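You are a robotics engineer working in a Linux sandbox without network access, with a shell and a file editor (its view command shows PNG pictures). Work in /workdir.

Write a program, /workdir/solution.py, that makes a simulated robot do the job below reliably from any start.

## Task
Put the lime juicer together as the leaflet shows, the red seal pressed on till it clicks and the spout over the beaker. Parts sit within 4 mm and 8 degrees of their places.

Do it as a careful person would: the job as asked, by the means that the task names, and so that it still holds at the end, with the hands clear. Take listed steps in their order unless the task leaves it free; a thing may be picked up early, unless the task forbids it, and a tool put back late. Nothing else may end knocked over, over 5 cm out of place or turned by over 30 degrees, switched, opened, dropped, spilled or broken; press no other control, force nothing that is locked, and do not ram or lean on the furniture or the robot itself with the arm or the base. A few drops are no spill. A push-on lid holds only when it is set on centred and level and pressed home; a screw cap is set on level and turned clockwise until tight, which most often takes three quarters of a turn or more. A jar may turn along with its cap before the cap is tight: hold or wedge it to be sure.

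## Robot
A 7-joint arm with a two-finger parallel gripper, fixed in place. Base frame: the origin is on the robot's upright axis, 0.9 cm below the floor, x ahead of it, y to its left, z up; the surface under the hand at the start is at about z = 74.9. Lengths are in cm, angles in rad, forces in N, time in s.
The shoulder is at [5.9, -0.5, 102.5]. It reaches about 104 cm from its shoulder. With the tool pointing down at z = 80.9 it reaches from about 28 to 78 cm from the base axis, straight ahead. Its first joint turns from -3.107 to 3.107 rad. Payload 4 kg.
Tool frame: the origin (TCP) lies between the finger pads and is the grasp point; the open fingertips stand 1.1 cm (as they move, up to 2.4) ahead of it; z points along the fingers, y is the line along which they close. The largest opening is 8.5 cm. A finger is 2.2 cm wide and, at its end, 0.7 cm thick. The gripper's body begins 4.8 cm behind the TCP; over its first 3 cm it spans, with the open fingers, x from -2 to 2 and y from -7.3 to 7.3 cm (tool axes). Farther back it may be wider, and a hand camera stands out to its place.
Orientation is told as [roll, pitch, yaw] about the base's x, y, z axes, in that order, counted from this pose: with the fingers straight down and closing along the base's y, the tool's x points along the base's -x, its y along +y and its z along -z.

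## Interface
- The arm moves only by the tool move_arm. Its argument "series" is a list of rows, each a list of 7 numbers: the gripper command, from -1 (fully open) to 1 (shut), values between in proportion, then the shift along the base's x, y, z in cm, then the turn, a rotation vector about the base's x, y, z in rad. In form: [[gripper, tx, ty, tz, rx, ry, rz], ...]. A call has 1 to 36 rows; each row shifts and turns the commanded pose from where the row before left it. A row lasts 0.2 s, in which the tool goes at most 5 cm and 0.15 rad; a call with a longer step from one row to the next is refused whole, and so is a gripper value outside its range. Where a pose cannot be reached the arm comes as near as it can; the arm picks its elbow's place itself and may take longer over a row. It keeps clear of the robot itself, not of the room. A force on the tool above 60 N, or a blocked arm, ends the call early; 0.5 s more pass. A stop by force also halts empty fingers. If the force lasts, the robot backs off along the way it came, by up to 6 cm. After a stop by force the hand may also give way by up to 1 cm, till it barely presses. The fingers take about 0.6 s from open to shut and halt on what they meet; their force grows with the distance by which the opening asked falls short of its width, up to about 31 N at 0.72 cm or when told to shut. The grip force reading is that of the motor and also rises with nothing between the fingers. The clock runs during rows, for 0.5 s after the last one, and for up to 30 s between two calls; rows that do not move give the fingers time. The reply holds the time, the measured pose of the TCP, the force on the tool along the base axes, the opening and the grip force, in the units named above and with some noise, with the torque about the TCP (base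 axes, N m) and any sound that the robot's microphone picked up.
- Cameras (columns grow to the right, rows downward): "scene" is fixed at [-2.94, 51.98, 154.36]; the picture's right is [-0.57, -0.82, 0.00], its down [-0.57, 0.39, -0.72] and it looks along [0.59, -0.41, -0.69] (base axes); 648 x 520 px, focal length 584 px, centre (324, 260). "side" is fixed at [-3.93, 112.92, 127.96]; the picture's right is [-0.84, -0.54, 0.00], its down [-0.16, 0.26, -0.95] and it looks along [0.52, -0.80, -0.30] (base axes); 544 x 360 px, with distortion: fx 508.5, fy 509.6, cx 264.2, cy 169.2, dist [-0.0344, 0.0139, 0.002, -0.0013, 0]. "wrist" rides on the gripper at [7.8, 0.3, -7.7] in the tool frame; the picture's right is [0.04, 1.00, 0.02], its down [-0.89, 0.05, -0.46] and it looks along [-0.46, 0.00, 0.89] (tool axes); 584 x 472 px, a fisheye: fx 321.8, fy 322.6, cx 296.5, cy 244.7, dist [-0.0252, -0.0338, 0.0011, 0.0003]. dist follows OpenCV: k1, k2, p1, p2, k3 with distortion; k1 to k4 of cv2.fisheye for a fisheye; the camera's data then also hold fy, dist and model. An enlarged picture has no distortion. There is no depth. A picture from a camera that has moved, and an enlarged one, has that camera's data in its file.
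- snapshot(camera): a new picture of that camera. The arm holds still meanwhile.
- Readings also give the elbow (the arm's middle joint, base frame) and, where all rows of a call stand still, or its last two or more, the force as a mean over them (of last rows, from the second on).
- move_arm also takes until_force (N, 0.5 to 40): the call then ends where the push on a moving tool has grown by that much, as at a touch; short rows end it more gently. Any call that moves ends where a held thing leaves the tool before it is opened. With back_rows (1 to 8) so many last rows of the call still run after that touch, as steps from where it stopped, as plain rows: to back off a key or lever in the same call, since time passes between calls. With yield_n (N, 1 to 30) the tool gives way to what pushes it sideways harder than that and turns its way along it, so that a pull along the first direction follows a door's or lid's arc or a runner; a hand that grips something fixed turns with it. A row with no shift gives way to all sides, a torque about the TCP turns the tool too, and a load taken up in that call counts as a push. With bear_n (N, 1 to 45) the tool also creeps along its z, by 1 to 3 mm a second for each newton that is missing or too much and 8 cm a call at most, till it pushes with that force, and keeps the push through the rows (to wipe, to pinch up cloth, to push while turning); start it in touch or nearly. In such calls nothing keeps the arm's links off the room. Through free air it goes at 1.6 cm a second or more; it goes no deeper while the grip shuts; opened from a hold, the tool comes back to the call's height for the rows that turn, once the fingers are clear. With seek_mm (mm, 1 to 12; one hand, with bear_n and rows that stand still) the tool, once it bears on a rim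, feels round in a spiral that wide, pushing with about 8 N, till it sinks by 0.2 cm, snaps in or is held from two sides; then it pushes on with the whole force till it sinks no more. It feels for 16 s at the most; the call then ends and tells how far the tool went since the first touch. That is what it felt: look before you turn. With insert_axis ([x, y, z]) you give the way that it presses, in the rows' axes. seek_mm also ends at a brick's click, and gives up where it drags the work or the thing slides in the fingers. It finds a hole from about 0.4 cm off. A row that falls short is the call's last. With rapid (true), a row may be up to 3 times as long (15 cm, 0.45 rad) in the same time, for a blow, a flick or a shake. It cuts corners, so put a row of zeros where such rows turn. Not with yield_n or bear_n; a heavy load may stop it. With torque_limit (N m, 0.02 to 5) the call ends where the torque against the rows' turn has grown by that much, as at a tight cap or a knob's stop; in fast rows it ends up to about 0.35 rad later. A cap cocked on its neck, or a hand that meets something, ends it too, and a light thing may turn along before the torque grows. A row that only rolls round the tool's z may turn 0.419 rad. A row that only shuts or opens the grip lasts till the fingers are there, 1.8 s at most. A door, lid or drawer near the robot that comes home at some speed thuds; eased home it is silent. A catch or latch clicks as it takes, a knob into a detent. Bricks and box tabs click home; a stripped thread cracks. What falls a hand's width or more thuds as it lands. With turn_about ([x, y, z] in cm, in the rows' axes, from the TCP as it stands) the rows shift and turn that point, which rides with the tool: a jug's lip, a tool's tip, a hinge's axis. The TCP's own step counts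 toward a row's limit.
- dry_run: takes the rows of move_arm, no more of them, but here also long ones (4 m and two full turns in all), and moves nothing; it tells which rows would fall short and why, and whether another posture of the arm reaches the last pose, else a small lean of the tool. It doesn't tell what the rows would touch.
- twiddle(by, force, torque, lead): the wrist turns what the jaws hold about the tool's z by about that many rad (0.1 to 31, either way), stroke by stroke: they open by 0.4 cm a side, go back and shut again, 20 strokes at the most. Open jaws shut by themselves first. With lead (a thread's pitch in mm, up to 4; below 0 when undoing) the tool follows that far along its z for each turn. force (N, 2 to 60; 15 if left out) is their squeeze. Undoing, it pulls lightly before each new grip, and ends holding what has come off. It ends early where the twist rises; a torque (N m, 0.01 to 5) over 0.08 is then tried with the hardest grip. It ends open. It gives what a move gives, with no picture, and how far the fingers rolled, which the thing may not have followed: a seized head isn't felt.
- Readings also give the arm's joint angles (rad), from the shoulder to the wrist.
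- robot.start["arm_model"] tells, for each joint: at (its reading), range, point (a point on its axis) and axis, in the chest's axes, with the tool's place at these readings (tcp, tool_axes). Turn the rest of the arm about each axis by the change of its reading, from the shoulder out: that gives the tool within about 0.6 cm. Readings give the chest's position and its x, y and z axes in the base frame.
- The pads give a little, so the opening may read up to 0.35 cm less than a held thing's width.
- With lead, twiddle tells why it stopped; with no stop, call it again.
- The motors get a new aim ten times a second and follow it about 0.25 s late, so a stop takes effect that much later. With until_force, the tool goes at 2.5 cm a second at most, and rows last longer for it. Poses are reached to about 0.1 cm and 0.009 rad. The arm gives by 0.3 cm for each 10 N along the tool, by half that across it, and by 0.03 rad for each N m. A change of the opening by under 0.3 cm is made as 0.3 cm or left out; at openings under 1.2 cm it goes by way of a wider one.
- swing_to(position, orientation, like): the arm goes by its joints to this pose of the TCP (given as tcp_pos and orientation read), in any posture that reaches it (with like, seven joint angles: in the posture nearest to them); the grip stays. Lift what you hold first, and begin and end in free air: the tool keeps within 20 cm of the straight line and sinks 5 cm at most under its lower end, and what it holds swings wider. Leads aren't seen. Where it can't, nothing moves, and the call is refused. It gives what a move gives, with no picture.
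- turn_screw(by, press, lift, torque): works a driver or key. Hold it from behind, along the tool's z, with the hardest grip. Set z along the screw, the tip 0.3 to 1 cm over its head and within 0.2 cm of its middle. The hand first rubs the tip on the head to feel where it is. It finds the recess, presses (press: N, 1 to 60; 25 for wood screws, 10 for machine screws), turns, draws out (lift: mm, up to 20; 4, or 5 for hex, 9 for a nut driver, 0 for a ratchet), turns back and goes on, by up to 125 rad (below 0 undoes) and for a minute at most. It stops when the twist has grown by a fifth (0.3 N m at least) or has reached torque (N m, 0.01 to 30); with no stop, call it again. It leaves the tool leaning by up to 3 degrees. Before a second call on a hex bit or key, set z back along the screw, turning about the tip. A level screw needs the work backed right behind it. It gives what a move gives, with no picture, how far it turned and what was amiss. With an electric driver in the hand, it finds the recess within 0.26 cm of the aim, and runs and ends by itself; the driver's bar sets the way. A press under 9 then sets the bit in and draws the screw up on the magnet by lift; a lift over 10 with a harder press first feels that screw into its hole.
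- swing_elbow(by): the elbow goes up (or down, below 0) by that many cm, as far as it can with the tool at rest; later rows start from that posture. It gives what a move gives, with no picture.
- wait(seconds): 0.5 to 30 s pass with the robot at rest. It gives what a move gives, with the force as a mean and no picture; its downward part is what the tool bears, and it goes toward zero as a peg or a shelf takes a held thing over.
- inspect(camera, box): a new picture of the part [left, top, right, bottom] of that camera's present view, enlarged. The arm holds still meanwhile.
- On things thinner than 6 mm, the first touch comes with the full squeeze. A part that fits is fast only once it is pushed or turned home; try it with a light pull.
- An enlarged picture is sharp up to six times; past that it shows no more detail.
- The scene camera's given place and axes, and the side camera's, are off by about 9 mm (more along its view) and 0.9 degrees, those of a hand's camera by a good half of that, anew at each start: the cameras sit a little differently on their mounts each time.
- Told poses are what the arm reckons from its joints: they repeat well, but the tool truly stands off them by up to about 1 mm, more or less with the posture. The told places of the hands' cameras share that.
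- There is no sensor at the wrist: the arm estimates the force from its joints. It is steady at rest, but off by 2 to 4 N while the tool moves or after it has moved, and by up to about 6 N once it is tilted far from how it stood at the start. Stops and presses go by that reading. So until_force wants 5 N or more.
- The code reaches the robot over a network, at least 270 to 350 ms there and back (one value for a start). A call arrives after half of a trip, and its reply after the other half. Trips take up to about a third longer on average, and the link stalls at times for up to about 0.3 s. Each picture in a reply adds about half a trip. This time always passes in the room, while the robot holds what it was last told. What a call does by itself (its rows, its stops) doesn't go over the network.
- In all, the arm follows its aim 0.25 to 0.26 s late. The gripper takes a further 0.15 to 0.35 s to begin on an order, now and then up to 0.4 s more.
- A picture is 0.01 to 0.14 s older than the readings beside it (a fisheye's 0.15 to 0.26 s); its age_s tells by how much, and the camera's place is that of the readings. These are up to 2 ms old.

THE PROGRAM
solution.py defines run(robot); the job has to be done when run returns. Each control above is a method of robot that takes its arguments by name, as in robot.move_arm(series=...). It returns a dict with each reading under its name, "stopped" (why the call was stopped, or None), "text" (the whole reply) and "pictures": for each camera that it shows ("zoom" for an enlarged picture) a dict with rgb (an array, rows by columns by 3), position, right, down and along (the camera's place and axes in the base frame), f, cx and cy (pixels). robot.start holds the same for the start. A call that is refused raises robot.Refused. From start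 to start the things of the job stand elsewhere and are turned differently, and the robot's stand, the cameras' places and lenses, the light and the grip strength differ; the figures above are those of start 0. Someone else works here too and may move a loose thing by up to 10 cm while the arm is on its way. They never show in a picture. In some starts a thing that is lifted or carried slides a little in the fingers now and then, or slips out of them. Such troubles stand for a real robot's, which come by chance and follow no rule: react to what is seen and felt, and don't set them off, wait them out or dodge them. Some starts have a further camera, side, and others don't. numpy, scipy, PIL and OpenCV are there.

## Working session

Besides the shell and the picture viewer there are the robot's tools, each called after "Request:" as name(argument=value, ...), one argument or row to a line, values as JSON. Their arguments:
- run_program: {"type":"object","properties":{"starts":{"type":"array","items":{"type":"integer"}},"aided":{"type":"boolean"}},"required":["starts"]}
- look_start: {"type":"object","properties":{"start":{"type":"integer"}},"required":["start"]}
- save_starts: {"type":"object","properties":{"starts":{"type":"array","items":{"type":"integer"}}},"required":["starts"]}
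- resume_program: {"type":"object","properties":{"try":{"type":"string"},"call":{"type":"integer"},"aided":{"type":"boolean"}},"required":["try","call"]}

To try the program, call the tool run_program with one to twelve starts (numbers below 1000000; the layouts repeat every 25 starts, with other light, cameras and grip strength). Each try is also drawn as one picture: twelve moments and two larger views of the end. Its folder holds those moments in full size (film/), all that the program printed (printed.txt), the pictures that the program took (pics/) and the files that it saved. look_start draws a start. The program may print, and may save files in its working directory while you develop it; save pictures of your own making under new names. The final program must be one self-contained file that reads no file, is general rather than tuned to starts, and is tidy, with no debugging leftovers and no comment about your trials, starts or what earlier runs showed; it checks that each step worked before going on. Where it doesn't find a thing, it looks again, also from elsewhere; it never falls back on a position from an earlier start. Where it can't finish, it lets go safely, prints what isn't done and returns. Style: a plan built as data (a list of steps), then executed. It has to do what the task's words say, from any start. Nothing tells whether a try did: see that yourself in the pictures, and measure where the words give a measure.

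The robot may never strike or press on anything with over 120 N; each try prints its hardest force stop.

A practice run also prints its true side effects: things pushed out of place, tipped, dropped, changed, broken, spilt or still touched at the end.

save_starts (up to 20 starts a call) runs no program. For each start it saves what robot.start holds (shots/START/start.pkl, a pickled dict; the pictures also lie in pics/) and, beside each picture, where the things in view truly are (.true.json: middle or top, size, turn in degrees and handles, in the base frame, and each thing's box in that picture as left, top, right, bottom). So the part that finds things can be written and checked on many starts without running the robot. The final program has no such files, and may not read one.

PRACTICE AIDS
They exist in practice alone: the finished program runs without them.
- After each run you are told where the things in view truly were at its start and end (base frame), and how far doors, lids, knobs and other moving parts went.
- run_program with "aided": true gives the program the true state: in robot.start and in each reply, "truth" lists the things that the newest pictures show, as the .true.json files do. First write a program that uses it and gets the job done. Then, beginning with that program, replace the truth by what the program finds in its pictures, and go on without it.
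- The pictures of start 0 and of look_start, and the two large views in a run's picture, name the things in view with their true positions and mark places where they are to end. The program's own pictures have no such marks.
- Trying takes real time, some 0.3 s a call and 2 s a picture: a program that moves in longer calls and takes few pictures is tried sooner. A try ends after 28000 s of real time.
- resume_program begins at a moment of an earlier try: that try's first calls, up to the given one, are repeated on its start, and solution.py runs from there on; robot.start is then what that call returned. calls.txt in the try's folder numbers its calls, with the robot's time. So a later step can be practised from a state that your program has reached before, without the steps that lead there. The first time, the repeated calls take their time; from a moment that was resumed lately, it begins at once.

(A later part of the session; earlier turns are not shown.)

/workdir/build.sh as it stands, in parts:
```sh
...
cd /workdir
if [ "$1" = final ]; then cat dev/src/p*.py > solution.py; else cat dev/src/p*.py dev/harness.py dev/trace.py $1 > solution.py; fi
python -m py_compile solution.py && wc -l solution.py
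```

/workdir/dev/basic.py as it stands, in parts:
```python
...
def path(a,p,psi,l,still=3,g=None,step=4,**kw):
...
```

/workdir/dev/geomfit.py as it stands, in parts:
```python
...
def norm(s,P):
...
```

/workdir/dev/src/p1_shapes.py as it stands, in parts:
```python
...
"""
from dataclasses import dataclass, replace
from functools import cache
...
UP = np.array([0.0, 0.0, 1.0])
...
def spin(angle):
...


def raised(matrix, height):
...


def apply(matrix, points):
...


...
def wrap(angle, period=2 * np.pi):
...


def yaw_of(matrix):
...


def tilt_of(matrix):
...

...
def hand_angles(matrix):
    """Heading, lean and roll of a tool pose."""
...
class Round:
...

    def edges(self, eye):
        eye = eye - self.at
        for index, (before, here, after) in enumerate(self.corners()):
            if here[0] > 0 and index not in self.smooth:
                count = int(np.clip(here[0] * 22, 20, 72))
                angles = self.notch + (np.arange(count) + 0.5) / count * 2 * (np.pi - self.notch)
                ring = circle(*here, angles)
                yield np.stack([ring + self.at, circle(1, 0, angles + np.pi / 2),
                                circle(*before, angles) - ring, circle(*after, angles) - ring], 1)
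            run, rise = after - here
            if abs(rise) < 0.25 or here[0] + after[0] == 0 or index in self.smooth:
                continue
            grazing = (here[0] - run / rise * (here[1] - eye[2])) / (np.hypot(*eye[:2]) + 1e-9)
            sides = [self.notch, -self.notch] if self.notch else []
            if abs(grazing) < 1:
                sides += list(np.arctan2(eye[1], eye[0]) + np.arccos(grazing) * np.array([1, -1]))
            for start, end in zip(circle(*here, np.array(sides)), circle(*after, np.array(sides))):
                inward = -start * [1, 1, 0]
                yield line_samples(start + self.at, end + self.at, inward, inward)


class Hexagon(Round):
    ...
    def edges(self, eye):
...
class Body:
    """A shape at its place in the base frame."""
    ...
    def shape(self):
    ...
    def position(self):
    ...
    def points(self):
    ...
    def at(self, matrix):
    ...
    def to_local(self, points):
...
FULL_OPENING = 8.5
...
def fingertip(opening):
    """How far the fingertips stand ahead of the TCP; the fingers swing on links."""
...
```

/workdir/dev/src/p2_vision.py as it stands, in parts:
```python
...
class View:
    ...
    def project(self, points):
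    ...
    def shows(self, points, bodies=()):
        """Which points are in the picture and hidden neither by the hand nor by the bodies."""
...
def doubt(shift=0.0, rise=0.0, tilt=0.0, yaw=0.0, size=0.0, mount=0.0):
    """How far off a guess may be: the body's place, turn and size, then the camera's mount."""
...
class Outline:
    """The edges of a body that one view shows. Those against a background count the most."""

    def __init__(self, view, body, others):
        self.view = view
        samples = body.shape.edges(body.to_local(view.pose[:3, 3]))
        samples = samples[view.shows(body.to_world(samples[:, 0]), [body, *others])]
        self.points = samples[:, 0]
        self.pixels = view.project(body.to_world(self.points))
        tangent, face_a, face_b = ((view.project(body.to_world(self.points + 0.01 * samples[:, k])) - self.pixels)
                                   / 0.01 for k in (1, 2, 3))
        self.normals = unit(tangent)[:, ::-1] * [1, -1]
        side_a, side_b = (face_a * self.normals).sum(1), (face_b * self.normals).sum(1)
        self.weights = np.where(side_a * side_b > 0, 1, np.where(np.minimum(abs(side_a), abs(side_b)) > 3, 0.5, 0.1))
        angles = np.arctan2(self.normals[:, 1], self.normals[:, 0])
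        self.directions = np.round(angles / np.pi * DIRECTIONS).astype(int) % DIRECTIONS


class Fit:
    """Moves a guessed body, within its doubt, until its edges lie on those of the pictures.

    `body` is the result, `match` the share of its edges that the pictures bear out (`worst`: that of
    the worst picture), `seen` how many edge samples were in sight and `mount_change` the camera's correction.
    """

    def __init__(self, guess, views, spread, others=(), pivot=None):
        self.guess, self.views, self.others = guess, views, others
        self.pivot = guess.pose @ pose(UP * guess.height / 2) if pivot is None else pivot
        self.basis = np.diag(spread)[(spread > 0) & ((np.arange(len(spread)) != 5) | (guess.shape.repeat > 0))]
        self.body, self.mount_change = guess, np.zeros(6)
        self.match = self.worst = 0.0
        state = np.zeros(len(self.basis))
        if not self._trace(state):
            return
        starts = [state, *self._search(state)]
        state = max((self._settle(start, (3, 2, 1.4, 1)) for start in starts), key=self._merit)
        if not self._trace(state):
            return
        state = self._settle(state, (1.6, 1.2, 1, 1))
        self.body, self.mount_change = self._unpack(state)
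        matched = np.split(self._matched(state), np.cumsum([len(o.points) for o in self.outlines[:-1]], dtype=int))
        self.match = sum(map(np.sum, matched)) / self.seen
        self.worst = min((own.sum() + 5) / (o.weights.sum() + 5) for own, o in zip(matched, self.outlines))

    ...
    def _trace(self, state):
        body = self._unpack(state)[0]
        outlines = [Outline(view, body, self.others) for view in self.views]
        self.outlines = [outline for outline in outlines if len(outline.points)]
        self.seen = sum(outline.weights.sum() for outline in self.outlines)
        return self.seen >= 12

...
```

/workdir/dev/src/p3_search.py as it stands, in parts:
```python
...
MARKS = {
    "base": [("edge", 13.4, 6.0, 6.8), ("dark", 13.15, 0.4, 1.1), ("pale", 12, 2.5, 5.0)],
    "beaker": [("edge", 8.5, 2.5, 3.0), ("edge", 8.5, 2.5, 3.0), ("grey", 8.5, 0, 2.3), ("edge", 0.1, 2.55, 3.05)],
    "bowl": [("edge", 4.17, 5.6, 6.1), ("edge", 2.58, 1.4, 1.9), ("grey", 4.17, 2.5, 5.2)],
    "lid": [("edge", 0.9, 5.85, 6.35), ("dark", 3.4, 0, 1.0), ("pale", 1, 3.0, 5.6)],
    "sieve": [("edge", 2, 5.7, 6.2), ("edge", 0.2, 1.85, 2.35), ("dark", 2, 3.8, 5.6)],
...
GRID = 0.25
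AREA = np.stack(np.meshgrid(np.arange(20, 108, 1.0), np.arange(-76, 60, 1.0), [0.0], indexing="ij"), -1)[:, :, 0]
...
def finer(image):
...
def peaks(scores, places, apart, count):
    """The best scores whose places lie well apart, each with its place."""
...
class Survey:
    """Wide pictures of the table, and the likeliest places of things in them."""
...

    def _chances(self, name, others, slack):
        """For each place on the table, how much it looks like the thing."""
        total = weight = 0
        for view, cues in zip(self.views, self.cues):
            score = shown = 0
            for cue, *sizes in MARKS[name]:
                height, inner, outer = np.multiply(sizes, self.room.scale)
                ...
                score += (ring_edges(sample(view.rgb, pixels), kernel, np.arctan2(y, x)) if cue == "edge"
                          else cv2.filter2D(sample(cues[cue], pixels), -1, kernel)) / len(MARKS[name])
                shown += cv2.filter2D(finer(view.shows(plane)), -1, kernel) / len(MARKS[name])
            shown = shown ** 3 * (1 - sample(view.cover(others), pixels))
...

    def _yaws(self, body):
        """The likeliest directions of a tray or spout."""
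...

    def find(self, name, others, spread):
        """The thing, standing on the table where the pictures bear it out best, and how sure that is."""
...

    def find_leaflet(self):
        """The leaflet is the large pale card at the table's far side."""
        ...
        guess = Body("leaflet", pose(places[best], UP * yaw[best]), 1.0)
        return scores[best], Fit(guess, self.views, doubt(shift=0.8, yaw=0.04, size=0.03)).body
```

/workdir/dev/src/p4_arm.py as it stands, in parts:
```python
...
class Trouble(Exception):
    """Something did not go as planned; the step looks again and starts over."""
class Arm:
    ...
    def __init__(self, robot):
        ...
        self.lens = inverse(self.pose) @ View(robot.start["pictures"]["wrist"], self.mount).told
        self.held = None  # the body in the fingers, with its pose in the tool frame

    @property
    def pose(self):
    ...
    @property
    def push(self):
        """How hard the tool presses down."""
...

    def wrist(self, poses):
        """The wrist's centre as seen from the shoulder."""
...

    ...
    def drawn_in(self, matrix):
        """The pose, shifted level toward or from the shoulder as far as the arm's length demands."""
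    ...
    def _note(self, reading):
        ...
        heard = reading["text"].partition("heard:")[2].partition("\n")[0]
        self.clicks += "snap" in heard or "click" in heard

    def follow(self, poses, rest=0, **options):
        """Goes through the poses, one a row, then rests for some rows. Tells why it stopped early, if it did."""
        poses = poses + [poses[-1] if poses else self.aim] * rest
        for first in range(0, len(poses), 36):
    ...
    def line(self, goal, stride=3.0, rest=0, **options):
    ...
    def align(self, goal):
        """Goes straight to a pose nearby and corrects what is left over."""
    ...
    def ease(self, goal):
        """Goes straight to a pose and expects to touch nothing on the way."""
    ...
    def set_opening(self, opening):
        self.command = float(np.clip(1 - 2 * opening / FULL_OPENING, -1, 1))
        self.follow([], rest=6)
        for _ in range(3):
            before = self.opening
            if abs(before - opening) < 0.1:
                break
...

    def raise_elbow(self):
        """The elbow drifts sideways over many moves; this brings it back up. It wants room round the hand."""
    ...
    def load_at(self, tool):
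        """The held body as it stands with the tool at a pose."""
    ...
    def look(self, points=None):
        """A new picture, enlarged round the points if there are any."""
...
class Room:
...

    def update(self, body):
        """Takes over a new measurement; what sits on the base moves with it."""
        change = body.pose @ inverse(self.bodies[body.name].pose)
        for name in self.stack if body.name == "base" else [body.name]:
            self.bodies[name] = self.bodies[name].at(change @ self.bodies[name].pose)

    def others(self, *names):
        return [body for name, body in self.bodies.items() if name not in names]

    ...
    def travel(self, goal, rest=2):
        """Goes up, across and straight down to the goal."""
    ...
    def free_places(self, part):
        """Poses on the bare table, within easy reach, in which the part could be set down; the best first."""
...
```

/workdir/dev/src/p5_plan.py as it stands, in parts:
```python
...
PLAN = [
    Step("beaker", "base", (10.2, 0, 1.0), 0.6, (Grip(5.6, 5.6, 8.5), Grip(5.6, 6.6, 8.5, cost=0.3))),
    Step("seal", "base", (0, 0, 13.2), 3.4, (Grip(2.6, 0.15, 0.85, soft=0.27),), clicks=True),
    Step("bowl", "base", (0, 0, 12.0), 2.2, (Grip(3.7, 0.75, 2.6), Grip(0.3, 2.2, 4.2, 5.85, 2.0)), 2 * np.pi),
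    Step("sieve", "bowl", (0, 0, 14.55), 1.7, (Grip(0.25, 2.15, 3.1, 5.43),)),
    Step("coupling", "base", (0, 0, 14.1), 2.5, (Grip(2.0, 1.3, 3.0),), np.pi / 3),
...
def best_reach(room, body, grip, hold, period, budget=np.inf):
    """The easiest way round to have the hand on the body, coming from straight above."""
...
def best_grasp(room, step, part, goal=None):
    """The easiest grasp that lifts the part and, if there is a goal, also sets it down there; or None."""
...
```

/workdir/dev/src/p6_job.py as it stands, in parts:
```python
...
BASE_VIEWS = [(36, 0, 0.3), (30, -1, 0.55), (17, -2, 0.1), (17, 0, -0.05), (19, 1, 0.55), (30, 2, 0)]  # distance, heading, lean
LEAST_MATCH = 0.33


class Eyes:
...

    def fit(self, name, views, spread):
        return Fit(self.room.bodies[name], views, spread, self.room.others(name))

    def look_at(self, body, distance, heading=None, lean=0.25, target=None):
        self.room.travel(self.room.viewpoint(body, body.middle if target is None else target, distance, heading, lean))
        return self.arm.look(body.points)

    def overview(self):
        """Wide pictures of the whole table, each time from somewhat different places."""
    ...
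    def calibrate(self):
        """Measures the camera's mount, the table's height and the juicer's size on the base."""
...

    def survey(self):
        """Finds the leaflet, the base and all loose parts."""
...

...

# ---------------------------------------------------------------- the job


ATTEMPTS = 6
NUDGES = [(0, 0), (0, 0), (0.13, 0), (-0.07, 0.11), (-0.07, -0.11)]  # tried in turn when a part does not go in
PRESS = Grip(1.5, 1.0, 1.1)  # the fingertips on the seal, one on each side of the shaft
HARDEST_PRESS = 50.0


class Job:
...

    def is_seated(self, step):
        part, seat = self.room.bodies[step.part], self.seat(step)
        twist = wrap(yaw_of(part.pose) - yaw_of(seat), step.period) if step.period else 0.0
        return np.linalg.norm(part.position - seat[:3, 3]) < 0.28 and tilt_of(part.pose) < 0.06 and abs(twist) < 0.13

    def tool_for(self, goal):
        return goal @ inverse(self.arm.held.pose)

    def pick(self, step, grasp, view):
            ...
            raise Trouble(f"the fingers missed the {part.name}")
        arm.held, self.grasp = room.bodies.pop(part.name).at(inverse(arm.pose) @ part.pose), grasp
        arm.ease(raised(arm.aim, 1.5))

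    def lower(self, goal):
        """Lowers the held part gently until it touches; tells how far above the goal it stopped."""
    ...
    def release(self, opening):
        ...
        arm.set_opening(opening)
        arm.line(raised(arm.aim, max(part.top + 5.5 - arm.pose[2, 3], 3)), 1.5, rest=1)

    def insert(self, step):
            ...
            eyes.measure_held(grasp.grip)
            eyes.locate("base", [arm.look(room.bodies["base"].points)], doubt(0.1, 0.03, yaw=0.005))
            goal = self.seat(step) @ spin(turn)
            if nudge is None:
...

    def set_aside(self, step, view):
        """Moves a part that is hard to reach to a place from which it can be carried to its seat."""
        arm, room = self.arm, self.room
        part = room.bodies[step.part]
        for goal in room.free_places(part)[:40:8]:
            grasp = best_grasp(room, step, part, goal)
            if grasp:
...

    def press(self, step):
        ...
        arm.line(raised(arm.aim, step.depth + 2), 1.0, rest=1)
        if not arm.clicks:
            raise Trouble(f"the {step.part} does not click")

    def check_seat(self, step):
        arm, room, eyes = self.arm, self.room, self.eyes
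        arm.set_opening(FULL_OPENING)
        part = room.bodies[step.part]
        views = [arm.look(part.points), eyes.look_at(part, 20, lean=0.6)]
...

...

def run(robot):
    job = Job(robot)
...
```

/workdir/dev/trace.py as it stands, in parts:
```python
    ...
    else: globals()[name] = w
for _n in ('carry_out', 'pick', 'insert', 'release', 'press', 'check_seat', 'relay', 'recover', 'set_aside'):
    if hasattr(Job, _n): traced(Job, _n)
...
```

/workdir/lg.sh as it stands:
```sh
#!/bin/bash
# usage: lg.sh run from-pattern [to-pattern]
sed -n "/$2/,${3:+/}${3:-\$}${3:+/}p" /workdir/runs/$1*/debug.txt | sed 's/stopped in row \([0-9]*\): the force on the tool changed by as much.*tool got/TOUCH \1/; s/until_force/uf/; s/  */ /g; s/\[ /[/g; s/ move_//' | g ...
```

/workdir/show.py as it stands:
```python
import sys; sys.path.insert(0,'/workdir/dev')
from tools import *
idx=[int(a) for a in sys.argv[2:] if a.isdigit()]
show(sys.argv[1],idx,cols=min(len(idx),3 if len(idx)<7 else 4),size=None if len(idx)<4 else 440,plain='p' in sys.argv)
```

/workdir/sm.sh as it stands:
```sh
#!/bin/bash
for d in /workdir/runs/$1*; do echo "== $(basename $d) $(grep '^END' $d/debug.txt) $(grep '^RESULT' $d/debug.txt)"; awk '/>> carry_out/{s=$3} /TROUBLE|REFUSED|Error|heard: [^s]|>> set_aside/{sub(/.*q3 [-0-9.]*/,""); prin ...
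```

```bash
cd /workdir && ls runs/ | tail -30; ls runs/015_start117 runs/015_start117/film; W=170 ./lg.sh 015_start117 '>> carry_out' 'recover' | head -60; grep -v "^$" runs/015_start117/calls.txt | cut -c1-200 | sed -n 1,5p
```

```text
009_start102
009_start103
009_start104
009_start105
009_start106
009_start107
009_start108
009_start109
009_start110
009_start111
009_start112
009_start113
010_start114
010_start115
010_start116
010_start118
010_start119
010_start120
010_start121
010_start122
010_start123
010_start124
011_start113
012_start113
013_start113
014_start113
015_start104
015_start106
015_start113
015_start117
runs/015_start117:
calls.txt
debug.txt
film
film.png
log.pkl
pics
printed.txt
solution.py

runs/015_start117/film:
00_0s.png
01_16s.png
02_31s.png
03_52s.png
04_75s.png
05_89s.png
06_116s.png
07_129s.png
08_154s.png
09_184s.png
10_214s.png
11_254s.png
>> carry_out beaker cpu 25
 #46 12 t 115.8 [43.56 13.99 90.15] F [-0.7 0.4 0.1] w 8.52 0.0 q3 -0.098
FIT beaker locate<carry_out views [19] m 0.75/0.76 n 163 d [-0.01 -0.07 0. ] rot [0. 0. 0.] | vs truth [-0.05 0.09 0.06]
>> best_grasp cost 0.95 Grip(width=5.6, low=5.6, high=8.5, offset=0.0, cost=0.0, heading=1.5707963267948966, soft=0.0) lean -0.00 pick [0.4 4.97 7.3 ] place [0.55 4.71 7.
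>> pick beaker cpu 26
 #48 19 t 121.6 [43.56 14.32 88.03] F [-0.8 -1.5 1.2] w 8.52 0.1 q3 0.183
FIT beaker locate<pick views [19, 20] m 0.72/0.72 n 319 d [0.01 -0.01 -0.05] rot [0. 0. -0.] | vs truth [-0.04 0.08 0.02]
 #50 6 t 124.8 [43.57 14.33 88.05] F [-1. -1.6 1.7] w 7.32 0.0 q3 0.183
 #51 4 {'uf': 9} t 126.9 [43.68 14.4 84.97] F [-1.3 -0.5 1.4] w 7.32 0.1 q3 0.169
 #52 4 {'uf': 9} t 129.0 [43.65 14.36 81.85] F [-0.1 -0.5 1.2] w 7.32 0.0 q3 0.154
FIT beaker locate<pick views [21] m 0.72/0.73 n 144 d [0.02 -0.01 0. ] rot [0. 0. -0.] | vs truth [-0.02 0.07 0.02]
 #54 2 t 130.8 [43.66 14.36 81.56] F [-0.4 -0.8 0.7] w 7.32 0.0 q3 0.152
 #55 6 t 133.5 [43.68 14.36 81.6 ] F [-0.2 -0.9 0.8] w 5.2 70.8 q3 0.152
 #56 2 t 134.8 [43.68 14.36 81.6 ] F [-0.3 -0.9 0.8] w 5.2 69.9 q3 0.152
 #57 2 {'uf': 9} t 136.3 [43.65 14.35 83.05] F [0.7 -1.6 -1.1] w 5.2 70.4 q3 0.159
>> insert beaker cpu 26
 #58 25 t 138.3 [43.59 14.35 97.82] F [-0.2 -0.5 -0.2] w 2.16 2.5 q3 0.183 heard: thud stopped in row 6: the held thing left the tool; the commanded pose is now the measu
!! TROUBLE stopped in row 6: the held thing left the tool; the commanded pose is now the measured one
>> recover cpu 26
>> carry_out beaker cpu 35
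!! TROUBLE the beaker is not found
>> recover cpu 35
>> carry_out beaker cpu 44
!! TROUBLE the beaker is not found
>> recover cpu 44
>> carry_out beaker cpu 53
!! TROUBLE the beaker is not found
>> recover cpu 53
>> carry_out beaker cpu 62
!! TROUBLE the beaker is not found
END cpu 62
T {'name': 'juicer base', 'centre': [69.8, -5.7, 82.1], 'size': [19.7, 12.9, 15.7], 'yaw': -81.0, 'tilt': 0, 'foot_top_z': [74.2, 90.0]}
T {'name': 'juice beaker', 'centre': [53.2, -51.9, 2.9], 'size': [5.3, 5.3, 8.1], 'yaw': 83.0, 'tilt': 90, 'foot_top_z': [-0.8, 6.6]}
T {'name': 'juice bowl', 'centre': [62.7, 37.2, 76.2], 'size': [14.6, 11.4, 4.0], 'yaw': 91.0, 'tilt': 0, 'foot_top_z': [74.2, 78.2]}
T {'name': 'pulp sieve', 'centre': [44.5, 29.6, 75.7], 'size': [11.4, 11.4, 2.9], 'yaw': -108.0, 'tilt': 0, 'foot_top_z': [74.2, 77.2]}
T {'name': 'drive coupling', 'centre': [64.3, -11.8, 75.8], 'size': [1.9, 2.2, 3.0], 'yaw': -123.0, 'tilt': 0, 'foot_top_z': [74.2, 77.3]}
T {'name': 'reamer cone', 'centre': [47.4, 6.7, 76.4], 'size': [5.3, 5.3, 4.3], 'yaw': -169.0, 'tilt': 0, 'foot_top_z': [74.2, 78.5]}
T {'name': 'splash guard', 'centre': [54.2, -3.3, 76.6], 'size': [11.4, 11.4, 4.7], 'yaw': 151.0, 'tilt': 0, 'foot_top_z': [74.2, 79.0]}
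T {'name': 'juicer lid', 'centre': [62.3, -31.6, 75.9], 'size': [11.6, 11.6, 3.3], 'yaw': 84.0, 'tilt': 0, 'foot_top_z': [74.2, 77.6]}
T {'name': 'shaft seal', 'centre': [40.6, 7.7, 74.7], 'size': [2.5, 2.5, 0.9], 'yaw': -68.0, 'tilt': 0, 'foot_top_z': [74.2, 75.1]}
T {'name': 'leaflet', 'centre': [93.5, 32.9, 86.5], 'size': [38.9, 17.8, 24.6], 'yaw': -85.0, 'tilt': 0, 'foot_top_z': [74.2, 98.8]}
RESULT beak 43.71/-75.95/90/0 seal 30.38/-12.50/0/0 bowl 38.50/-11.37/0/172 siev 40.42/-13.78/0/0 coup 10.68/-13.35/0/17 cone 23.66/-14.49/0/-28 guar 15.10/-15.63/0/0 lid
1 4.7 s move_arm
2 5.0 s snapshot
3 7.7 s move_arm
4 9.9 s swing_to
5 10.2 s snapshot
```

```bash
cd /workdir && sed -n 278,320p dev/src/p1_shapes.py; W=150 ./lg.sh 015_start106 '>> press' 'recover' | head -40; for s in 104 113; do W=120 ./lg.sh 015_start$s '>> press' 'check_seat' | grep -B2 -A3 snap; done
```

```text
@dataclass
class Body:
    """A shape at its place in the base frame."""

    name: str
    pose: np.ndarray
    scale: float

    @property
    def shape(self):
        return SHAPES[self.name]

    @property
    def position(self):
        return self.pose[:3, 3]

    @property
    def height(self):
        return self.shape.height * self.scale

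    @property
    def top(self):
        return self.points[:, 2].max()

    @property
    def middle(self):
        return self.to_world(UP * self.shape.height / 2)

    @property
    def points(self):
        return self.to_world(self.shape.points)

    def at(self, matrix):
        return replace(self, pose=matrix)

    def to_world(self, points):
        return apply(self.pose, points * self.scale)

    def to_local(self, points):
        return unapply(self.pose, points) / self.scale

    def gap(self, points):
>> press seal cpu 23
>> best_grasp cost 0.40 Grip(width=1.5, low=1.0, high=1.1, offset=0.0, cost=0.0, heading=1.5707963267948966, soft=0.0) lean -0.00 pick [0.4 0. 3.5] pl
 #75 3 t 172.9 [64.81 -5.05 93.65] F [2.3 -0.2 0.4] w 4.56 0.0 q3 -0.208
 #76 6 t 175.6 [64.81 -5.05 93.64] F [1.6 0.9 0. ] w 1.44 0.1 q3 -0.209
 #77 2 t 176.8 [64.78 -5. 92.64] F [1.5 0.1 0.7] w 1.44 0.1 q3 -0.202
 #78 3 {'uf': 9} t 178.8 [64.77 -4.98 89.88] F [2. -0.1 0.4] w 1.44 0.1 q3 -0.197
 #79 6 {'uf': 6} t 180.9 [64.8 -5.05 89.24] F [1.9 -1. 2.9] w 1.44 0.0 q3 -0.199
 #80 3 t 182.3 [64.83 -5.04 89.24] F [1.3 -1.2 5.6] w 1.44 0.1 q3 -0.199
 #81 3 t 183.8 [64.82 -5.03 89.24] F [1.5 -1.8 8. ] w 1.44 0.6 q3 -0.197
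 #82 3 t 185.3 [64.82 -5.03 89.24] F [1.2 -1.8 9.4] w 1.44 0.2 q3 -0.197
 #83 3 t 186.7 [64.83 -5.05 89.23] F [0.5 -0.8 11.5] w 1.44 0.2 q3 -0.199
 #84 3 t 188.2 [64.84 -5.05 89.23] F [-0.6 -0.6 14.5] w 1.44 0.6 q3 -0.199
 #85 3 t 189.7 [64.84 -5.06 89.22] F [-1.1 -0.6 16. ] w 1.44 0.2 q3 -0.199
 #86 3 t 191.2 [64.84 -5.06 89.22] F [-2.1 -0.5 18.9] w 1.44 0.2 q3 -0.199
 #87 3 t 192.6 [64.85 -5.06 89.22] F [-3.1 -0.5 21.8] w 1.44 0.2 q3 -0.199
 #88 3 t 194.1 [64.85 -5.06 89.21] F [-3.6 -0.5 23.2] w 1.48 0.3 q3 -0.199
 #89 3 t 195.5 [64.85 -5.06 89.21] F [-4.6 -0.4 26.1] w 1.48 0.5 q3 -0.199
 #90 3 t 197.0 [64.85 -5.06 89.21] F [-5.6 -0.4 28.8] w 1.48 1.2 q3 -0.199
 #91 3 t 198.5 [64.85 -5.05 89.2 ] F [-6.2 -0.4 30.3] w 1.48 1.1 q3 -0.199
 #92 2 t 199.8 [64.85 -5.06 89.22] F [-2.5 -0.5 19.3] w 1.48 0.9 q3 -0.199
 #93 7 t 202.0 [64.78 -5.04 93.44] F [-0.5 0.2 -2. ] w 1.44 0.1 q3 -0.199
!! TROUBLE the seal does not click
>> recover cpu 23
 #80 3 t 184.7 [64.95 -15.64 91. ] F [-1.3 0.7 7.9] w 1.53 0.0 q3 -0.332
 #81 3 t 186.2 [64.96 -15.66 90.99] F [-2.5 0.9 10.6] w 1.53 0.5 q3 -0.332
 #82 3 t 187.7 [64.91 -15.66 90.89] F [-3.4 0.9 11.2] w 1.53 0.5 q3 -0.332 heard: snap
 #83 2 t 188.9 [64.91 -15.66 90.89] F [-1.2 0.5 7. ] w 1.53 0.1 q3 -0.332
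 #84 7 t 191.2 [64.84 -15.69 96.01] F [0.2 1.2 0.1] w 1.53 0.0 q3 -0.33
>> check_seat seal cpu 24
 #88 3 t 188.9 [57.75 -1.92 90.81] F [-4.7 0.8 15.2] w 1.47 0.0 q3 0.052
 #89 3 t 190.3 [57.76 -1.92 90.8 ] F [-5.5 0.8 18.3] w 1.47 0.4 q3 0.052
 #90 3 t 191.7 [57.72 -1.92 90.7 ] F [-7.5 0.6 20.4] w 1.47 0.9 q3 0.054 heard: snap
 #91 2 t 192.9 [57.73 -1.88 90.71] F [-4.5 1. 10.8] w 1.47 0.4 q3 0.054
 #92 7 t 195.2 [57.65 -1.91 95.6 ] F [-0.4 0.6 -1.8] w 1.47 0.2 q3 0.054
>> check_seat seal cpu 23
```

```bash
cd /workdir && grep -n -B3 -A1 "left the" runs/015_start104/debug.txt | cut -c1-210; cat runs/015_start104/printed.txt | tail -20 | cut -c1-250; cat runs/015_start117/printed.txt | tail -8 | cut -c1-250
```

```text
127-   #99 move_ 6  t 221.0 [ 67.56 -49.05  77.72] F [ 0.6  1.6 -0.8] w 3.57 72.1 q3 -0.288
128-   #100 move_ 2  t 222.3 [ 67.56 -49.06  77.72] F [ 0.1  1.6 -0.8] w 3.57 71.9 q3 -0.288
129-   #101 move_ 2 {'until_force': 9} t 223.7 [ 67.56 -49.02  79.24] F [ 0.7  1.  -1.8] w 3.57 71.8 q3 -0.288
130:   #102 move_ 33  t 225.7 [ 67.5  -48.99  87.59] F [-0.6  1.7 -0.6] w 0.0 55.0 q3 -0.283 stopped in row 4: the held thing left the tool; the commanded pose is now the measured one
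131:!! TROUBLE stopped in row 4: the held thing left the tool; the commanded pose is now the measured one
132->> recover cpu 27
--
164-   #128 move_ 2  t 290.1 [ 66.59 -48.76  77.67] F [ 0.2  2.2 -0.3] w 3.69 70.9 q3 0.124
165-   #129 move_ 2 {'until_force': 9} t 291.6 [ 66.57 -48.77  79.14] F [-0.1  1.9 -1.8] w 3.69 70.4 q3 0.126
166->> insert bowl cpu 36
167:   #130 move_ 30  t 294.8 [ 64.67 -46.94  96.92] F [-0.5  0.6 -0.2] w 0.0 2.9 q3 0.127 heard: thud stopped in row 8: the held thing left the tool; the commanded pose is now the measured one
168:!! TROUBLE stopped in row 8: the held thing left the tool; the commanded pose is now the measured one
169->> recover cpu 37
bowl: stopped in row 4: the held thing left the tool; the commanded pose is 
bowl: stopped in row 8: the held thing left the tool; the commanded pose is 
lid: the base is not where it was
lid: the lid is not found
lid: the lid is not found
lid: the lid is not found
lid: the lid is not found
lid: the lid is not found
Not done: lid
beaker: the base is not where it was
beaker: stopped in row 6: the held thing left the tool; the commanded pose is 
beaker: the beaker is not found
beaker: the beaker is not found
beaker: the beaker is not found
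beaker: the beaker is not found
Not done: beaker, seal, bowl, sieve, coupling, cone, guard, lid
```

```bash
cd /workdir && cp -r dev/src dev/src_v1 && python - <<'EOF'
import re
def sub(path, old, new):
    s = open(path).read()
    assert s.count(old) == 1, (path, old, s.count(old))
    open(path, 'w').write(s.replace(old, new))
p1, p2, p3, p4, p5, p6 = ['dev/src/' + n for n in ('p1_shapes.py', 'p2_vision.py', 'p3_search.py', 'p4_arm.py', 'p5_plan.py', 'p6_job.py')]
sub(p1, '''    def gap(self, points):
        """Distance of each point from the body''', '''    def edges(self, eye):
        samples = self.shape.edges(self.to_local(eye)) * self.scale @ self.pose[:3, :3].T
        samples[:, 0] += self.position
        return samples

    def gap(self, points):
        """Distance of each point from the body''')
sub(p1, '''    def to_world(self, points):''', '''    def moved(self, change):
        return self.at(change @ self.pose)

    def to_world(self, points):''')
sub(p2, '''    """The edges of a body that one view shows. Those against a background count the most."""

    def __init__(self, view, body, others):
        self.view = view
        samples = body.shape.edges(body.to_local(view.pose[:3, 3]))
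        samples = samples[view.shows(body.to_world(samples[:, 0]), [body, *others])]
        self.points = samples[:, 0]
        self.pixels = view.project(body.to_world(self.points))
        tangent, face_a, face_b = ((view.project(body.to_world(self.points + 0.01 * samples[:, k])) - self.pixels)
                                   / 0.01 for k in (1, 2, 3))
''', '''    """The edges that one view shows of a body and its riders. Those against a background count the most."""

    def __init__(self, view, body, riders, others):
        self.view = view
        samples = np.concatenate([member.edges(view.pose[:3, 3]) for member in (body, *riders)])
        samples = samples[view.shows(samples[:, 0], [body, *riders, *others])]
        self.points = body.to_local(samples[:, 0])
        pixels = view.project(samples[:, 0])
        tangent, face_a, face_b = (100 * (view.project(samples[:, 0] + samples[:, k] / 100) - pixels)
                                   for k in (1, 2, 3))
''')
sub(p2, '''    """Moves a guessed body, within its doubt, until its edges lie on those of the pictures.
''', '''    """Moves a guessed body and what rides on it, within its doubt, until its edges lie on those of the pictures.
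''')
sub(p2, '''others=(), pivot=None):
        self.guess, self.views, self.others = guess, views, others
''', '''others=(), riders=(), pivot=None):
        self.guess, self.views, self.others, self.riders = guess, views, others, riders
''')
sub(p2, '''        outlines = [Outline(view, body, self.others) for view in self.views]
''', '''        riders = [rider.moved(body.pose @ inverse(self.guess.pose)) for rider in self.riders]
        outlines = [Outline(view, body, riders, self.others) for view in self.views]
''')
sub(p4, '''            self.bodies[name] = self.bodies[name].at(change @ self.bodies[name].pose)
''', '''            self.bodies[name] = self.bodies[name].moved(change)
''')
sub(p4, '''        for name in self.stack if body.name == "base" else [body.name]:
''', '''        for name in self.group(body.name):
''')
sub(p4, '''    def update(self, body):
''', '''    def group(self, name):
        """A thing's name, followed by the names of all that moves with it."""
        return self.stack if name == "base" else [name]

    def update(self, body):
''')
sub(p4, '''        """Takes over a new measurement; what sits on the base moves with it."""
''', '''        """Takes over a new measurement."""
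''')
EOF
grep -n "Outline" dev/*.py show.py | head
```

```text
dev/tools.py:15:        o=Outline(v,b,[x for x in list(bodies)+list(others) if x is not b])
```

```bash
cd /workdir && cat dev/tools.py show.py dev/t_detect.py; grep -n "def axes" -A22 dev/basic.py
```

```text
import sys,glob,pickle,time,numpy as np,cv2
sys.path.insert(0,'/workdir/dev')
from basic import axes,tool_R
open('/tmp/sol.py','w').write(''.join(open(f).read() for f in sorted(glob.glob('/workdir/dev/src/p*.py'))))
sys.path.insert(0,'/tmp')
from sol import *
import sol
np.set_printoptions(precision=3,suppress=True,linewidth=200)
def mkview(l,mount):
    T=np.eye(4);T[:3,:3]=tool_R(l['ori']);T[:3,3]=l['tcp']; return View(l['pic'],T,l['w'],mount)
def tbody(n,t,s): return Body(n,pose([*t['c'][:2],t['z0']],UP*t['yaw']),s)
def draw(v,bodies,others=(),size=None):
    im=v.rgb.copy()
    for b in bodies:
        o=Outline(v,b,[x for x in list(bodies)+list(others) if x is not b])
        if not len(o.points): continue
        off,st=v.nearest_edges(o.pixels,o.normals,1.2)
        for u,w,d,s in zip(o.pixels,o.weights,off,st):
            if w>.2: cv2.circle(im,tuple(np.round(u*16).astype(int)),20 if w==1 else 10,(0,255,255) if abs(d)<1.2 and s>.3 else (255,0,255),-1,cv2.LINE_AA,4)
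    im=np.pad(im,((0,584-im.shape[0]),(0,0),(0,0)))
    return im if size is None else cv2.resize(im,(size,size),interpolation=cv2.INTER_AREA)
def sheet(ims,cols,out='/tmp/a.png'):
    ims=list(ims);ims+=[ims[0]*0]*(-len(ims)%cols)
    cv2.imwrite(out,np.vstack([np.hstack(ims[i:i+cols]) for i in range(0,len(ims),cols)])[...,::-1])
def load(path,mount=None):
    L=pickle.load(open(path,'rb')); mount=np.zeros(6) if mount is None else mount
    V=[]
    for l in L['views']:
        v=View.__new__(View); v.held=None; v.__dict__.update(l['state']); v.held=v.held and Body(*v.held); v.rgb=cv2.imdecode(l['jpg'],1); v.mount=mount; v._edge_gaps=None
        v.tag=l['tag']; v.truth=l['truth']; v.logged_mount=l['mount']; V.append(v)
    return V,L
def truths(T):
    s=T['base']['size'][0]/20.8; A=axes(T.values())
    return {n:tbody(n,t,s) for n,t in A.items() if n in SHAPES and n!='leaflet'}
CAP={int(p.split('start')[1].split('/')[0]):p for p in sorted(glob.glob('/workdir/runs/0*_start1??/log.pkl')) if p.split('/')[3][:3] in('008','009','010')}
def show(run,idx,cols=3,size=None,plain=False):
    V,L=load(glob.glob('/workdir/runs/%s*/log.pkl'%run)[0]); ims=[]
    for i in idx:
        v=V[i]; v.mount=L['views'][-1]['mount']; F={f[0]:Body(*f[:3]) for f in L['views'][i].get('fits',[])}
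        im=draw(v,[] if plain else list(F.values()),size=size); cv2.putText(im,'%d %s'%(i,v.tag),(5,15),0,.5,(255,255,0),1); ims.append(im)
    sheet(ims,cols)
import sys; sys.path.insert(0,'/workdir/dev')
from tools import *
idx=[int(a) for a in sys.argv[2:] if a.isdigit()]
show(sys.argv[1],idx,cols=min(len(idx),3 if len(idx)<7 else 4),size=None if len(idx)<4 else 440,plain='p' in sys.argv)
import sys; sys.path.insert(0,'/workdir/dev')
from tools import *
from types import SimpleNamespace as NS
cv2.setNumThreads(1)
def one(s):
    mount=np.zeros(6); V,L=load(CAP[s],mount); B=truths(V[4].truth); room=NS(table=74.,scale=.97); t0=time.time()
    S=Survey(V[:5],room); q,b=S.find('base',[],doubt(1.0,.7,0,.15,.03,.5)); out='%d base %.2f %s yaw %.0f'%(s,q,(b.position-B['base'].position).round(1),np.degrees(wrap(yaw_of(b.pose)-yaw_of(B['base'].pose))))
    C=V[5:]; tb=B['base']
    if s in(106,118): C=V[7:]; tb=truths(V[-1].truth)['base']; b=tb
    f=Fit(b,C,doubt(.5,.6,0,.05,.03,1)); mount+=f.mount_change
    f=Fit(f.body,C,doubt(.1,.1,0,.01,.005,.2)); mount+=f.mount_change
    room.table,room.scale=f.body.position[2],f.body.scale
    out+=' | cal m %.2f %s ds %.3f t %.0f\n   '%(f.match,(f.body.position-tb.position).round(2),f.body.scale-tb.scale,time.time()-t0)
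    q,l=S.find_leaflet(); t=L['truth'].get('leaflet')
    out+=' leaf %.2f %s s%.2f'%(q,l.position[:2].round(0),l.scale)+(' %s %.0f'%((l.to_world(np.array([9.8,0,0]))-t['centre'])[:2].round(1),np.degrees(yaw_of(l.pose))-t['yaw']-90) if t else '')
    R={'leaflet':l}
    for n in MARKS:
        q,b=S.find(n,list(R.values()),doubt(.3,yaw=.15*bool(SHAPES[n].repeat)))
        if b is None: out+=' %s NONE!!'%n; continue
        R[n]=b; e=np.linalg.norm((b.position-B[n].position)[:2]); r=SHAPES[n].repeat
        out+=' %s %.2f/%.1f'%(n[:4],q,e)+('/%.0f'%np.degrees(wrap(yaw_of(b.pose)-yaw_of(B[n].pose),r)) if r else '')+('!!' if e>.6 else '')
    pickle.dump((mount,room,R),open('/tmp/det%d.pkl'%s,'wb'))
    return out+' t %.0f'%(time.time()-t0)
if __name__=='__main__':
    from multiprocessing import Pool
    for o in Pool(2).imap(one,[int(a) for a in sys.argv[1:]] or sorted(CAP)): print(o,flush=True)
80:def axes(truth):
81-    T={}
82-    for t in truth:
83-        y=np.radians(t['yaw']); c=np.array(t['centre'],float); n=t['name'].split()[-1]
84-        if n in('base','bowl'): c-=(t['size'][0]-t['size'][1])/2*np.array([np.cos(y),np.sin(y),0])
85-        T[n]=dict(c=c,yaw=y,r=t['size'][1]/2,z0=t['foot_top_z'][0],z1=t['foot_top_z'][1])
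86-    return T
87-
88-def elbow(a):
89-    if abs(a.last['joint angles'][2])>.35:
90-        q=a.last['joint angles'];t=a.last['clock'];p=a.last['tcp_pos']
91-        try:
92-            a.last=a.r.swing_elbow(by=20)
93-            print('ELBOW',q,t,p,a.last['text'].replace('\n',' | '))
94-        except Exception as e: print('ELBOW refused',e)
```

```bash
cd /workdir && cat > dev/ed.py <<'EOF'
def sub(path, old, new):
    s = open(path).read()
    assert s.count(old) == 1, (path, old, s.count(old))
    open(path, 'w').write(s.replace(old, new))
def cut(path, start, end, new):
    """replace from start marker up to (not including) end marker"""
    s = open(path).read()
    assert s.count(start) == 1, (path, start, s.count(start))
    a = s.index(start); b = s.index(end, a + 1) if end else len(s)
    open(path, 'w').write(s[:a] + new + s[b:])
p1, p2, p3, p4, p5, p6 = ['/workdir/dev/src/' + n for n in ('p1_shapes.py', 'p2_vision.py', 'p3_search.py', 'p4_arm.py', 'p5_plan.py', 'p6_job.py')]
EOF
python - <<'EOF'
import sys; sys.path.insert(0,'dev')
from ed import *
sub('dev/tools.py', "o=Outline(v,b,[x for x in list(bodies)+list(others) if x is not b])", "o=Outline(v,b,[],[x for x in list(bodies)+list(others) if x is not b]); o.pixels=v.project(b.to_world(o.points))")
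sub(p3, '''    def _chances(self, name, others, slack):
        """For each place on the table, how much it looks like the thing."""''', '''    def _chances(self, marks, others, slack):
        """For each place on the table, how well it shows the marks."""''')
sub(p3, "for cue, *sizes in MARKS[name]:", "for cue, *sizes in marks:")
sub(p3, "-1, kernel)) / len(MARKS[name])", "-1, kernel)) / len(marks)")
sub(p3, "-1, kernel) / len(MARKS[name])", "-1, kernel) / len(marks)")
cut(p3, '    def find(self, name, others, spread):', '    def find_leaflet', '''    def find(self, name, others, spread, riders=()):
        """How sure it is that the thing stands on the table, and where. Its riders' poses are given in its frame."""
        layers = [(name, 0)] + [(rider.name, rider.position[2] / rider.scale)
                                for rider in riders if np.hypot(*rider.position[:2]) < 1]
        marks = [(cue, level + height, *radii) for layer, level in layers[-2:] for cue, height, *radii in MARKS[layer]]
        chances = self._chances(marks, others, max(spread[0], GRID))
        places = finer(AREA) + UP * self.room.table
        best = (0.0, None)
        for chance, place in peaks(chances, places, 3.0, 4):
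            if chance > max(0.25, best[0]):
                guess = Body(name, pose(place), self.room.scale)
                for matrix in [guess.pose @ spin(yaw) for yaw in self._yaws(guess)]:
                    fit = Fit(guess.at(matrix), self.views, spread, others, [rider.moved(matrix) for rider in riders])
                    best = max(best, ((chance + fit.match) / 2, fit.body), key=lambda pair: pair[0])
        return best

''')
cut(p6, '    def fit(self, name, views, spread):', '    def look_at', '''    def fit(self, name, views, spread):
        group = self.room.group(name)
        body, *riders = (self.room.bodies[member] for member in group)
        return Fit(body, views, spread, self.room.others(*group), riders)

''')
cut(p6, '    def survey(self):', '# ---------------------------------------------------------------- the job', '''    def find_base(self, survey):
        """Finds the base, with all that has been put on it so far."""
        room = self.room
        riders = [room.bodies[name].moved(inverse(room.bodies["base"].pose)) for name in room.stack[1:]]
        spread = doubt(0.4, yaw=0.15) if self.calibrated else doubt(1.0, 0.7, 0, 0.15, 0.03, 0.5)
        sureness, base = survey.find("base", [], spread, riders)
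        if sureness < LEAST_SURENESS:
            raise Trouble("the base is not found")
        if self.calibrated:
            room.update(base)
            self.locate("base", [self.look_at(base, 30)], doubt(0.3, yaw=0.05))
        else:
            room.bodies = {"base": base, "leaflet": survey.find_leaflet()}
            self.calibrate()
            room.bodies["leaflet"] = survey.find_leaflet()

    def survey(self):
        """Looks at the whole table and finds the base and all loose parts anew."""
        room = self.room
        survey = Survey(self.overview(), room)
        loose = [step.part for step in PLAN if step.part not in room.stack and not room.is_perched(step.part)]
        for name in loose:
            room.bodies.pop(name, None)
        if not self.calibrated or self.fit("base", survey.views, doubt(0.1, yaw=0.01)).match < LEAST_MATCH:
            self.find_base(survey)
        for name in MARKS:
            if name in loose and not (self.arm.held and self.arm.held.name == name):
                sureness, body = survey.find(name, room.others(), doubt(0.3, yaw=0.15))
                if sureness > LEAST_SURENESS:
                    room.bodies[name] = body
        room.footprints += [body.points[:, :2] for body in room.others()]

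    def locate(self, name, views, spread):
        """Measures a thing anew. A loose part that is not there any more is forgotten."""
        fit = self.fit(name, views, spread)
        if fit.worst < LEAST_MATCH:
            if name not in self.room.stack:
                del self.room.bodies[name]
            raise Trouble(f"the {name} is not where it was")
        self.room.update(fit.body)
        return fit.body

    def measure_held(self, grip):
        """Measures how the held part sits between the pads, along which it may slide and pivot."""
        arm = self.arm
        view = arm.look(arm.load_at(arm.pose).points)
        pinch = apply(view.tool, UP * (fingertip(arm.opening) - (grip.high - grip.low) / 2))
        squashed = replace(view.held, scale=view.held.scale * (1 - grip.soft / grip.width / 4))
        for slack in (1, 3):
            fit = Fit(squashed, [view], slack * doubt((0.2, 0.04), 0.25, (0.012, 0.06), 0.04), self.room.others(),
                      pivot=pose(pinch, UP * hand_angles(view.tool)[0]))
            if fit.match > LEAST_MATCH + 0.15 * (slack == 1):
                arm.held = fit.body.moved(inverse(view.tool))
                arm.held.scale = view.held.scale
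                return
        raise Trouble(f"the {arm.held.name} has shifted in the fingers")


''')
sub(p6, "LEAST_MATCH = 0.33\n", "LEAST_MATCH = 0.33\nLEAST_SURENESS = 0.42\n")
sub(p3, "        return scores[best], Fit(guess, self.views, doubt(shift=0.8", "        return Fit(guess, self.views, doubt(shift=0.8")
sub(p4, '''    def others(self, *names):''', '''    def is_perched(self, name):
        return name in self.bodies and self.bodies[name].points[:, 2].min() > self.table + 0.5

    def others(self, *names):''')
cut(p6, '    def is_seated(self, step):', '    def tool_for', '''    def is_seated(self, step):
        if step.part not in self.room.bodies:
            return False
        part, seat = self.room.bodies[step.part], self.seat(step)
        twist = wrap(yaw_of(part.pose) - yaw_of(seat), step.period) if step.period else 0.0
        return np.linalg.norm(part.position - seat[:3, 3]) < 0.28 and tilt_of(part.pose) < 0.06 and abs(twist) < 0.13

''')
sub(p6, '''            eyes.locate("base", [arm.look(room.bodies["base"].points)], doubt(0.1, 0.03, yaw=0.005))
''', '''            eyes.locate("base", [arm.look(room.stack_points)], doubt(0.1, 0.03, yaw=0.005))
''')
sub(p4, '''    def group(self, name):''', '''    @property
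    def stack_points(self):
        return np.concatenate([self.bodies[name].points for name in self.stack])

    def group(self, name):''')
cut(p6, '    def set_aside(self, step, view):', 'def run(robot):', '''    def put_down(self):
        """Stands the held part on a bare spot of the table."""
        arm, room, grip = self.arm, self.room, self.grasp.grip
        for place in room.free_places(arm.load_at(arm.pose))[:80:4]:
            reach = best_reach(room, arm.held.at(place), grip, inverse(arm.held.pose), 0.0)
            if reach.cost < np.inf:
                goal = place @ spin(reach.turn)
                room.travel(self.tool_for(raised(goal, 10)))
                with suppress(Trouble):
                    self.eyes.measure_held(grip)
                arm.line(self.tool_for(raised(goal, 1.0)), 0.5, until_force=8)
                self.lower(goal)
                return self.release(reach.opening)
        raise Trouble(f"no place to put the {arm.held.name} down")

    def fetch(self, step):
        """Takes the part so that it can be carried to its seat. One that is hard to get at is first moved."""
        arm, room, eyes = self.arm, self.room, self.eyes
        for moves in range(3):
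            if step.part not in room.bodies:
                raise Trouble(f"the {step.part} is not found")
            view = eyes.look_at(room.bodies[step.part], 22)
            arm.raise_elbow()
            part = eyes.locate(step.part, [view], doubt(0.4, yaw=0.2))
            grasp = best_grasp(room, step, part, self.seat(step))
            if grasp and (grasp.cost < AWKWARD or moves):
                return self.pick(step, grasp, view)
            detours = (best_grasp(room, step, part, place) for place in room.free_places(part)[:40:8])
            detour = next(filter(None, detours), None)
            if detour is None:
                break
            self.pick(step, detour, view)
            self.put_down()
        raise Trouble(f"the hand cannot get at the {step.part}")

    def press(self, step):
        """Presses the seal down, harder and harder, until it clicks. The hand gives way to forces from the side."""
        arm, part = self.arm, self.room.bodies[step.part].at(self.seat(step))
        grasp = best_grasp(self.room, replace(step, grips=(PRESS,), period=np.pi / 3), part)
        if grasp is None:
            raise Trouble(f"the hand cannot get at the {step.part}")
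        tool = part.pose @ spin(grasp.pick.turn) @ grasp.hold
        self.room.travel(raised(tool, step.depth + 1.0))
        arm.set_opening(PRESS.width * part.scale)
        arm.align(raised(tool, step.depth))
        arm.ease(raised(tool, 0.6))
        idle = arm.force
        arm.line(raised(tool, -0.1), 0.15, rest=1, until_force=6)
        for _ in range(24):
            if arm.clicks or arm.force[2] > HARDEST_PRESS:
                break
            arm.follow([pose(0.025 * (arm.force - idle) * [1, 1, 0] - 0.27 * UP) @ arm.aim], rest=2)
        for _ in range(12):
            if arm.force[2] < 7:
                break
            arm.follow([pose(0.025 * (arm.force - idle) * [1, 1, 0] + 0.6 * UP) @ arm.aim], rest=1)
        arm.line(raised(tool, step.depth + 2), 1.0, rest=1)
        arm.set_opening(FULL_OPENING)
        if not arm.clicks:
            raise Trouble(f"the {step.part} does not click")

    def check_seat(self, step):
        arm, room, eyes = self.arm, self.room, self.eyes
        part = room.bodies[step.part]
        views = [arm.look(part.points), eyes.look_at(part, 20, lean=0.6)]
        eyes.locate("base", [arm.look(room.stack_points)], doubt(0.1, 0.03, yaw=0.01))
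        eyes.locate(part.name, views, doubt(0.15, 0.3, 0.05, 0.1))
        if not self.is_seated(step):
            raise Trouble(f"the {step.part} does not sit right")

    def carry_out(self, step):
        if self.is_seated(step):
            self.check_seat(step)
        else:
            self.fetch(step)
            self.insert(step)
        if step.clicks and not self.arm.clicks:
            self.press(step)
        self.check_seat(step)
        self.room.stack.append(step.part)

    def back_off(self):
        """Frees the hand from whatever it does not carry and lifts it clear of everything."""
        arm = self.arm
        if not arm.held:
            arm.set_opening(min(arm.opening + 0.8, FULL_OPENING))
        arm.line(arm.drawn_in(raised(arm.aim, max(self.room.skyline + 10 - arm.pose[2, 3], 0))), 1.5, rest=1)
        if not arm.held:
            arm.set_opening(FULL_OPENING)

    def recover(self):
        """Gets back to an empty hand and a table on which everything is known."""
        self.back_off()
        self.eyes.survey()
        if self.arm.held:
            self.put_down()

    def complete(self, step):
        """Tries a step until it has worked; tells whether it did."""
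        self.arm.clicks = 0
        for attempt in range(ATTEMPTS):
            try:
                if attempt:
                    self.recover()
                elif not self.eyes.calibrated:
                    self.eyes.survey()
                self.carry_out(step)
                return True
            except (Trouble, self.arm.robot.Refused) as trouble:
                print(f"{step.part}: {str(trouble).partition(';')[0]}")
        return False


''')
sub(p6, "HARDEST_PRESS = 50.0\n", "HARDEST_PRESS = 50.0\nAWKWARD = 4.5  # a grasp that costs more is worth a detour\n")
sub(p6, "ATTEMPTS = 6", "ATTEMPTS = 5")
sub(p6, '''        arm.line(raised(arm.aim, max(part.top + 5.5 - arm.pose[2, 3], 3)), 1.5, rest=1)
''', '''        arm.line(raised(arm.aim, max(part.top + 5.5 - arm.pose[2, 3], 3)), 1.5, rest=1)
''')
sub(p6, '''        part = room.bodies[step.part]
        views = [arm.look(part.points), eyes.look_at(part, 20, lean=0.6)]''', '''        part = room.bodies[step.part]
        arm.set_opening(FULL_OPENING)
        views = [arm.look(part.points), eyes.look_at(part, 20, lean=0.6)]''')
sub(p6, '''        arm.set_opening(FULL_OPENING)
        if not arm.clicks:''', '''        if not arm.clicks:''')
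sub(p6, '''                return self.release(reach.opening)
''', '''                self.release(reach.opening)
                return self.back_off()
''')
sub(p1, "from dataclasses import", "from contextlib import suppress\nfrom dataclasses import")
cut(p4, '''    def push(self):''', '    def wrist', '''    def force(self):
        return np.array(self.reading["contact_force"])

''')
sub(p4, '''        self.clicks += "snap" in heard or "click" in heard
''', '''        self.clicks += "snap" in heard or "click" in heard
        if self.held and ("left the" in str(reading["stopped"]) or self.opening < self.least_opening):
            name, self.held = self.held.name, None
            raise Trouble(f"the {name} has slipped out of the fingers")
''')
sub(p4, '''        self.held = None  # the body in the fingers, with its pose in the tool frame
''', '''        self.held = None  # the body in the fingers, with its pose in the tool frame
        self.least_opening = 0.0  # fingers that close farther have lost it
''')
sub(p6, '''        arm.held, self.grasp = room.bodies.pop(part.name).at(inverse(arm.pose) @ part.pose), grasp
''', '''        arm.held, self.grasp = room.bodies.pop(part.name).moved(inverse(arm.pose)), grasp
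        arm.least_opening = max(arm.opening - 0.6, 0.1)
''')
sub(p4, '''        self.command = float(np.clip(1 - 2 * opening / FULL_OPENING, -1, 1))
        self.follow([], rest=6)''', '''        command = float(np.clip(1 - 2 * opening / FULL_OPENING, -1, 1))
        if command == self.command and abs(self.opening - opening) < 0.1:
            return
        self.command = command
        self.follow([], rest=6)''')
sub('dev/trace.py', "'relay', 'recover', 'set_aside')", "'fetch', 'recover', 'put_down')")
sub('sm.sh', "set_aside", "put_down")
EOF
./build.sh
```

```text
1657 solution.py
```

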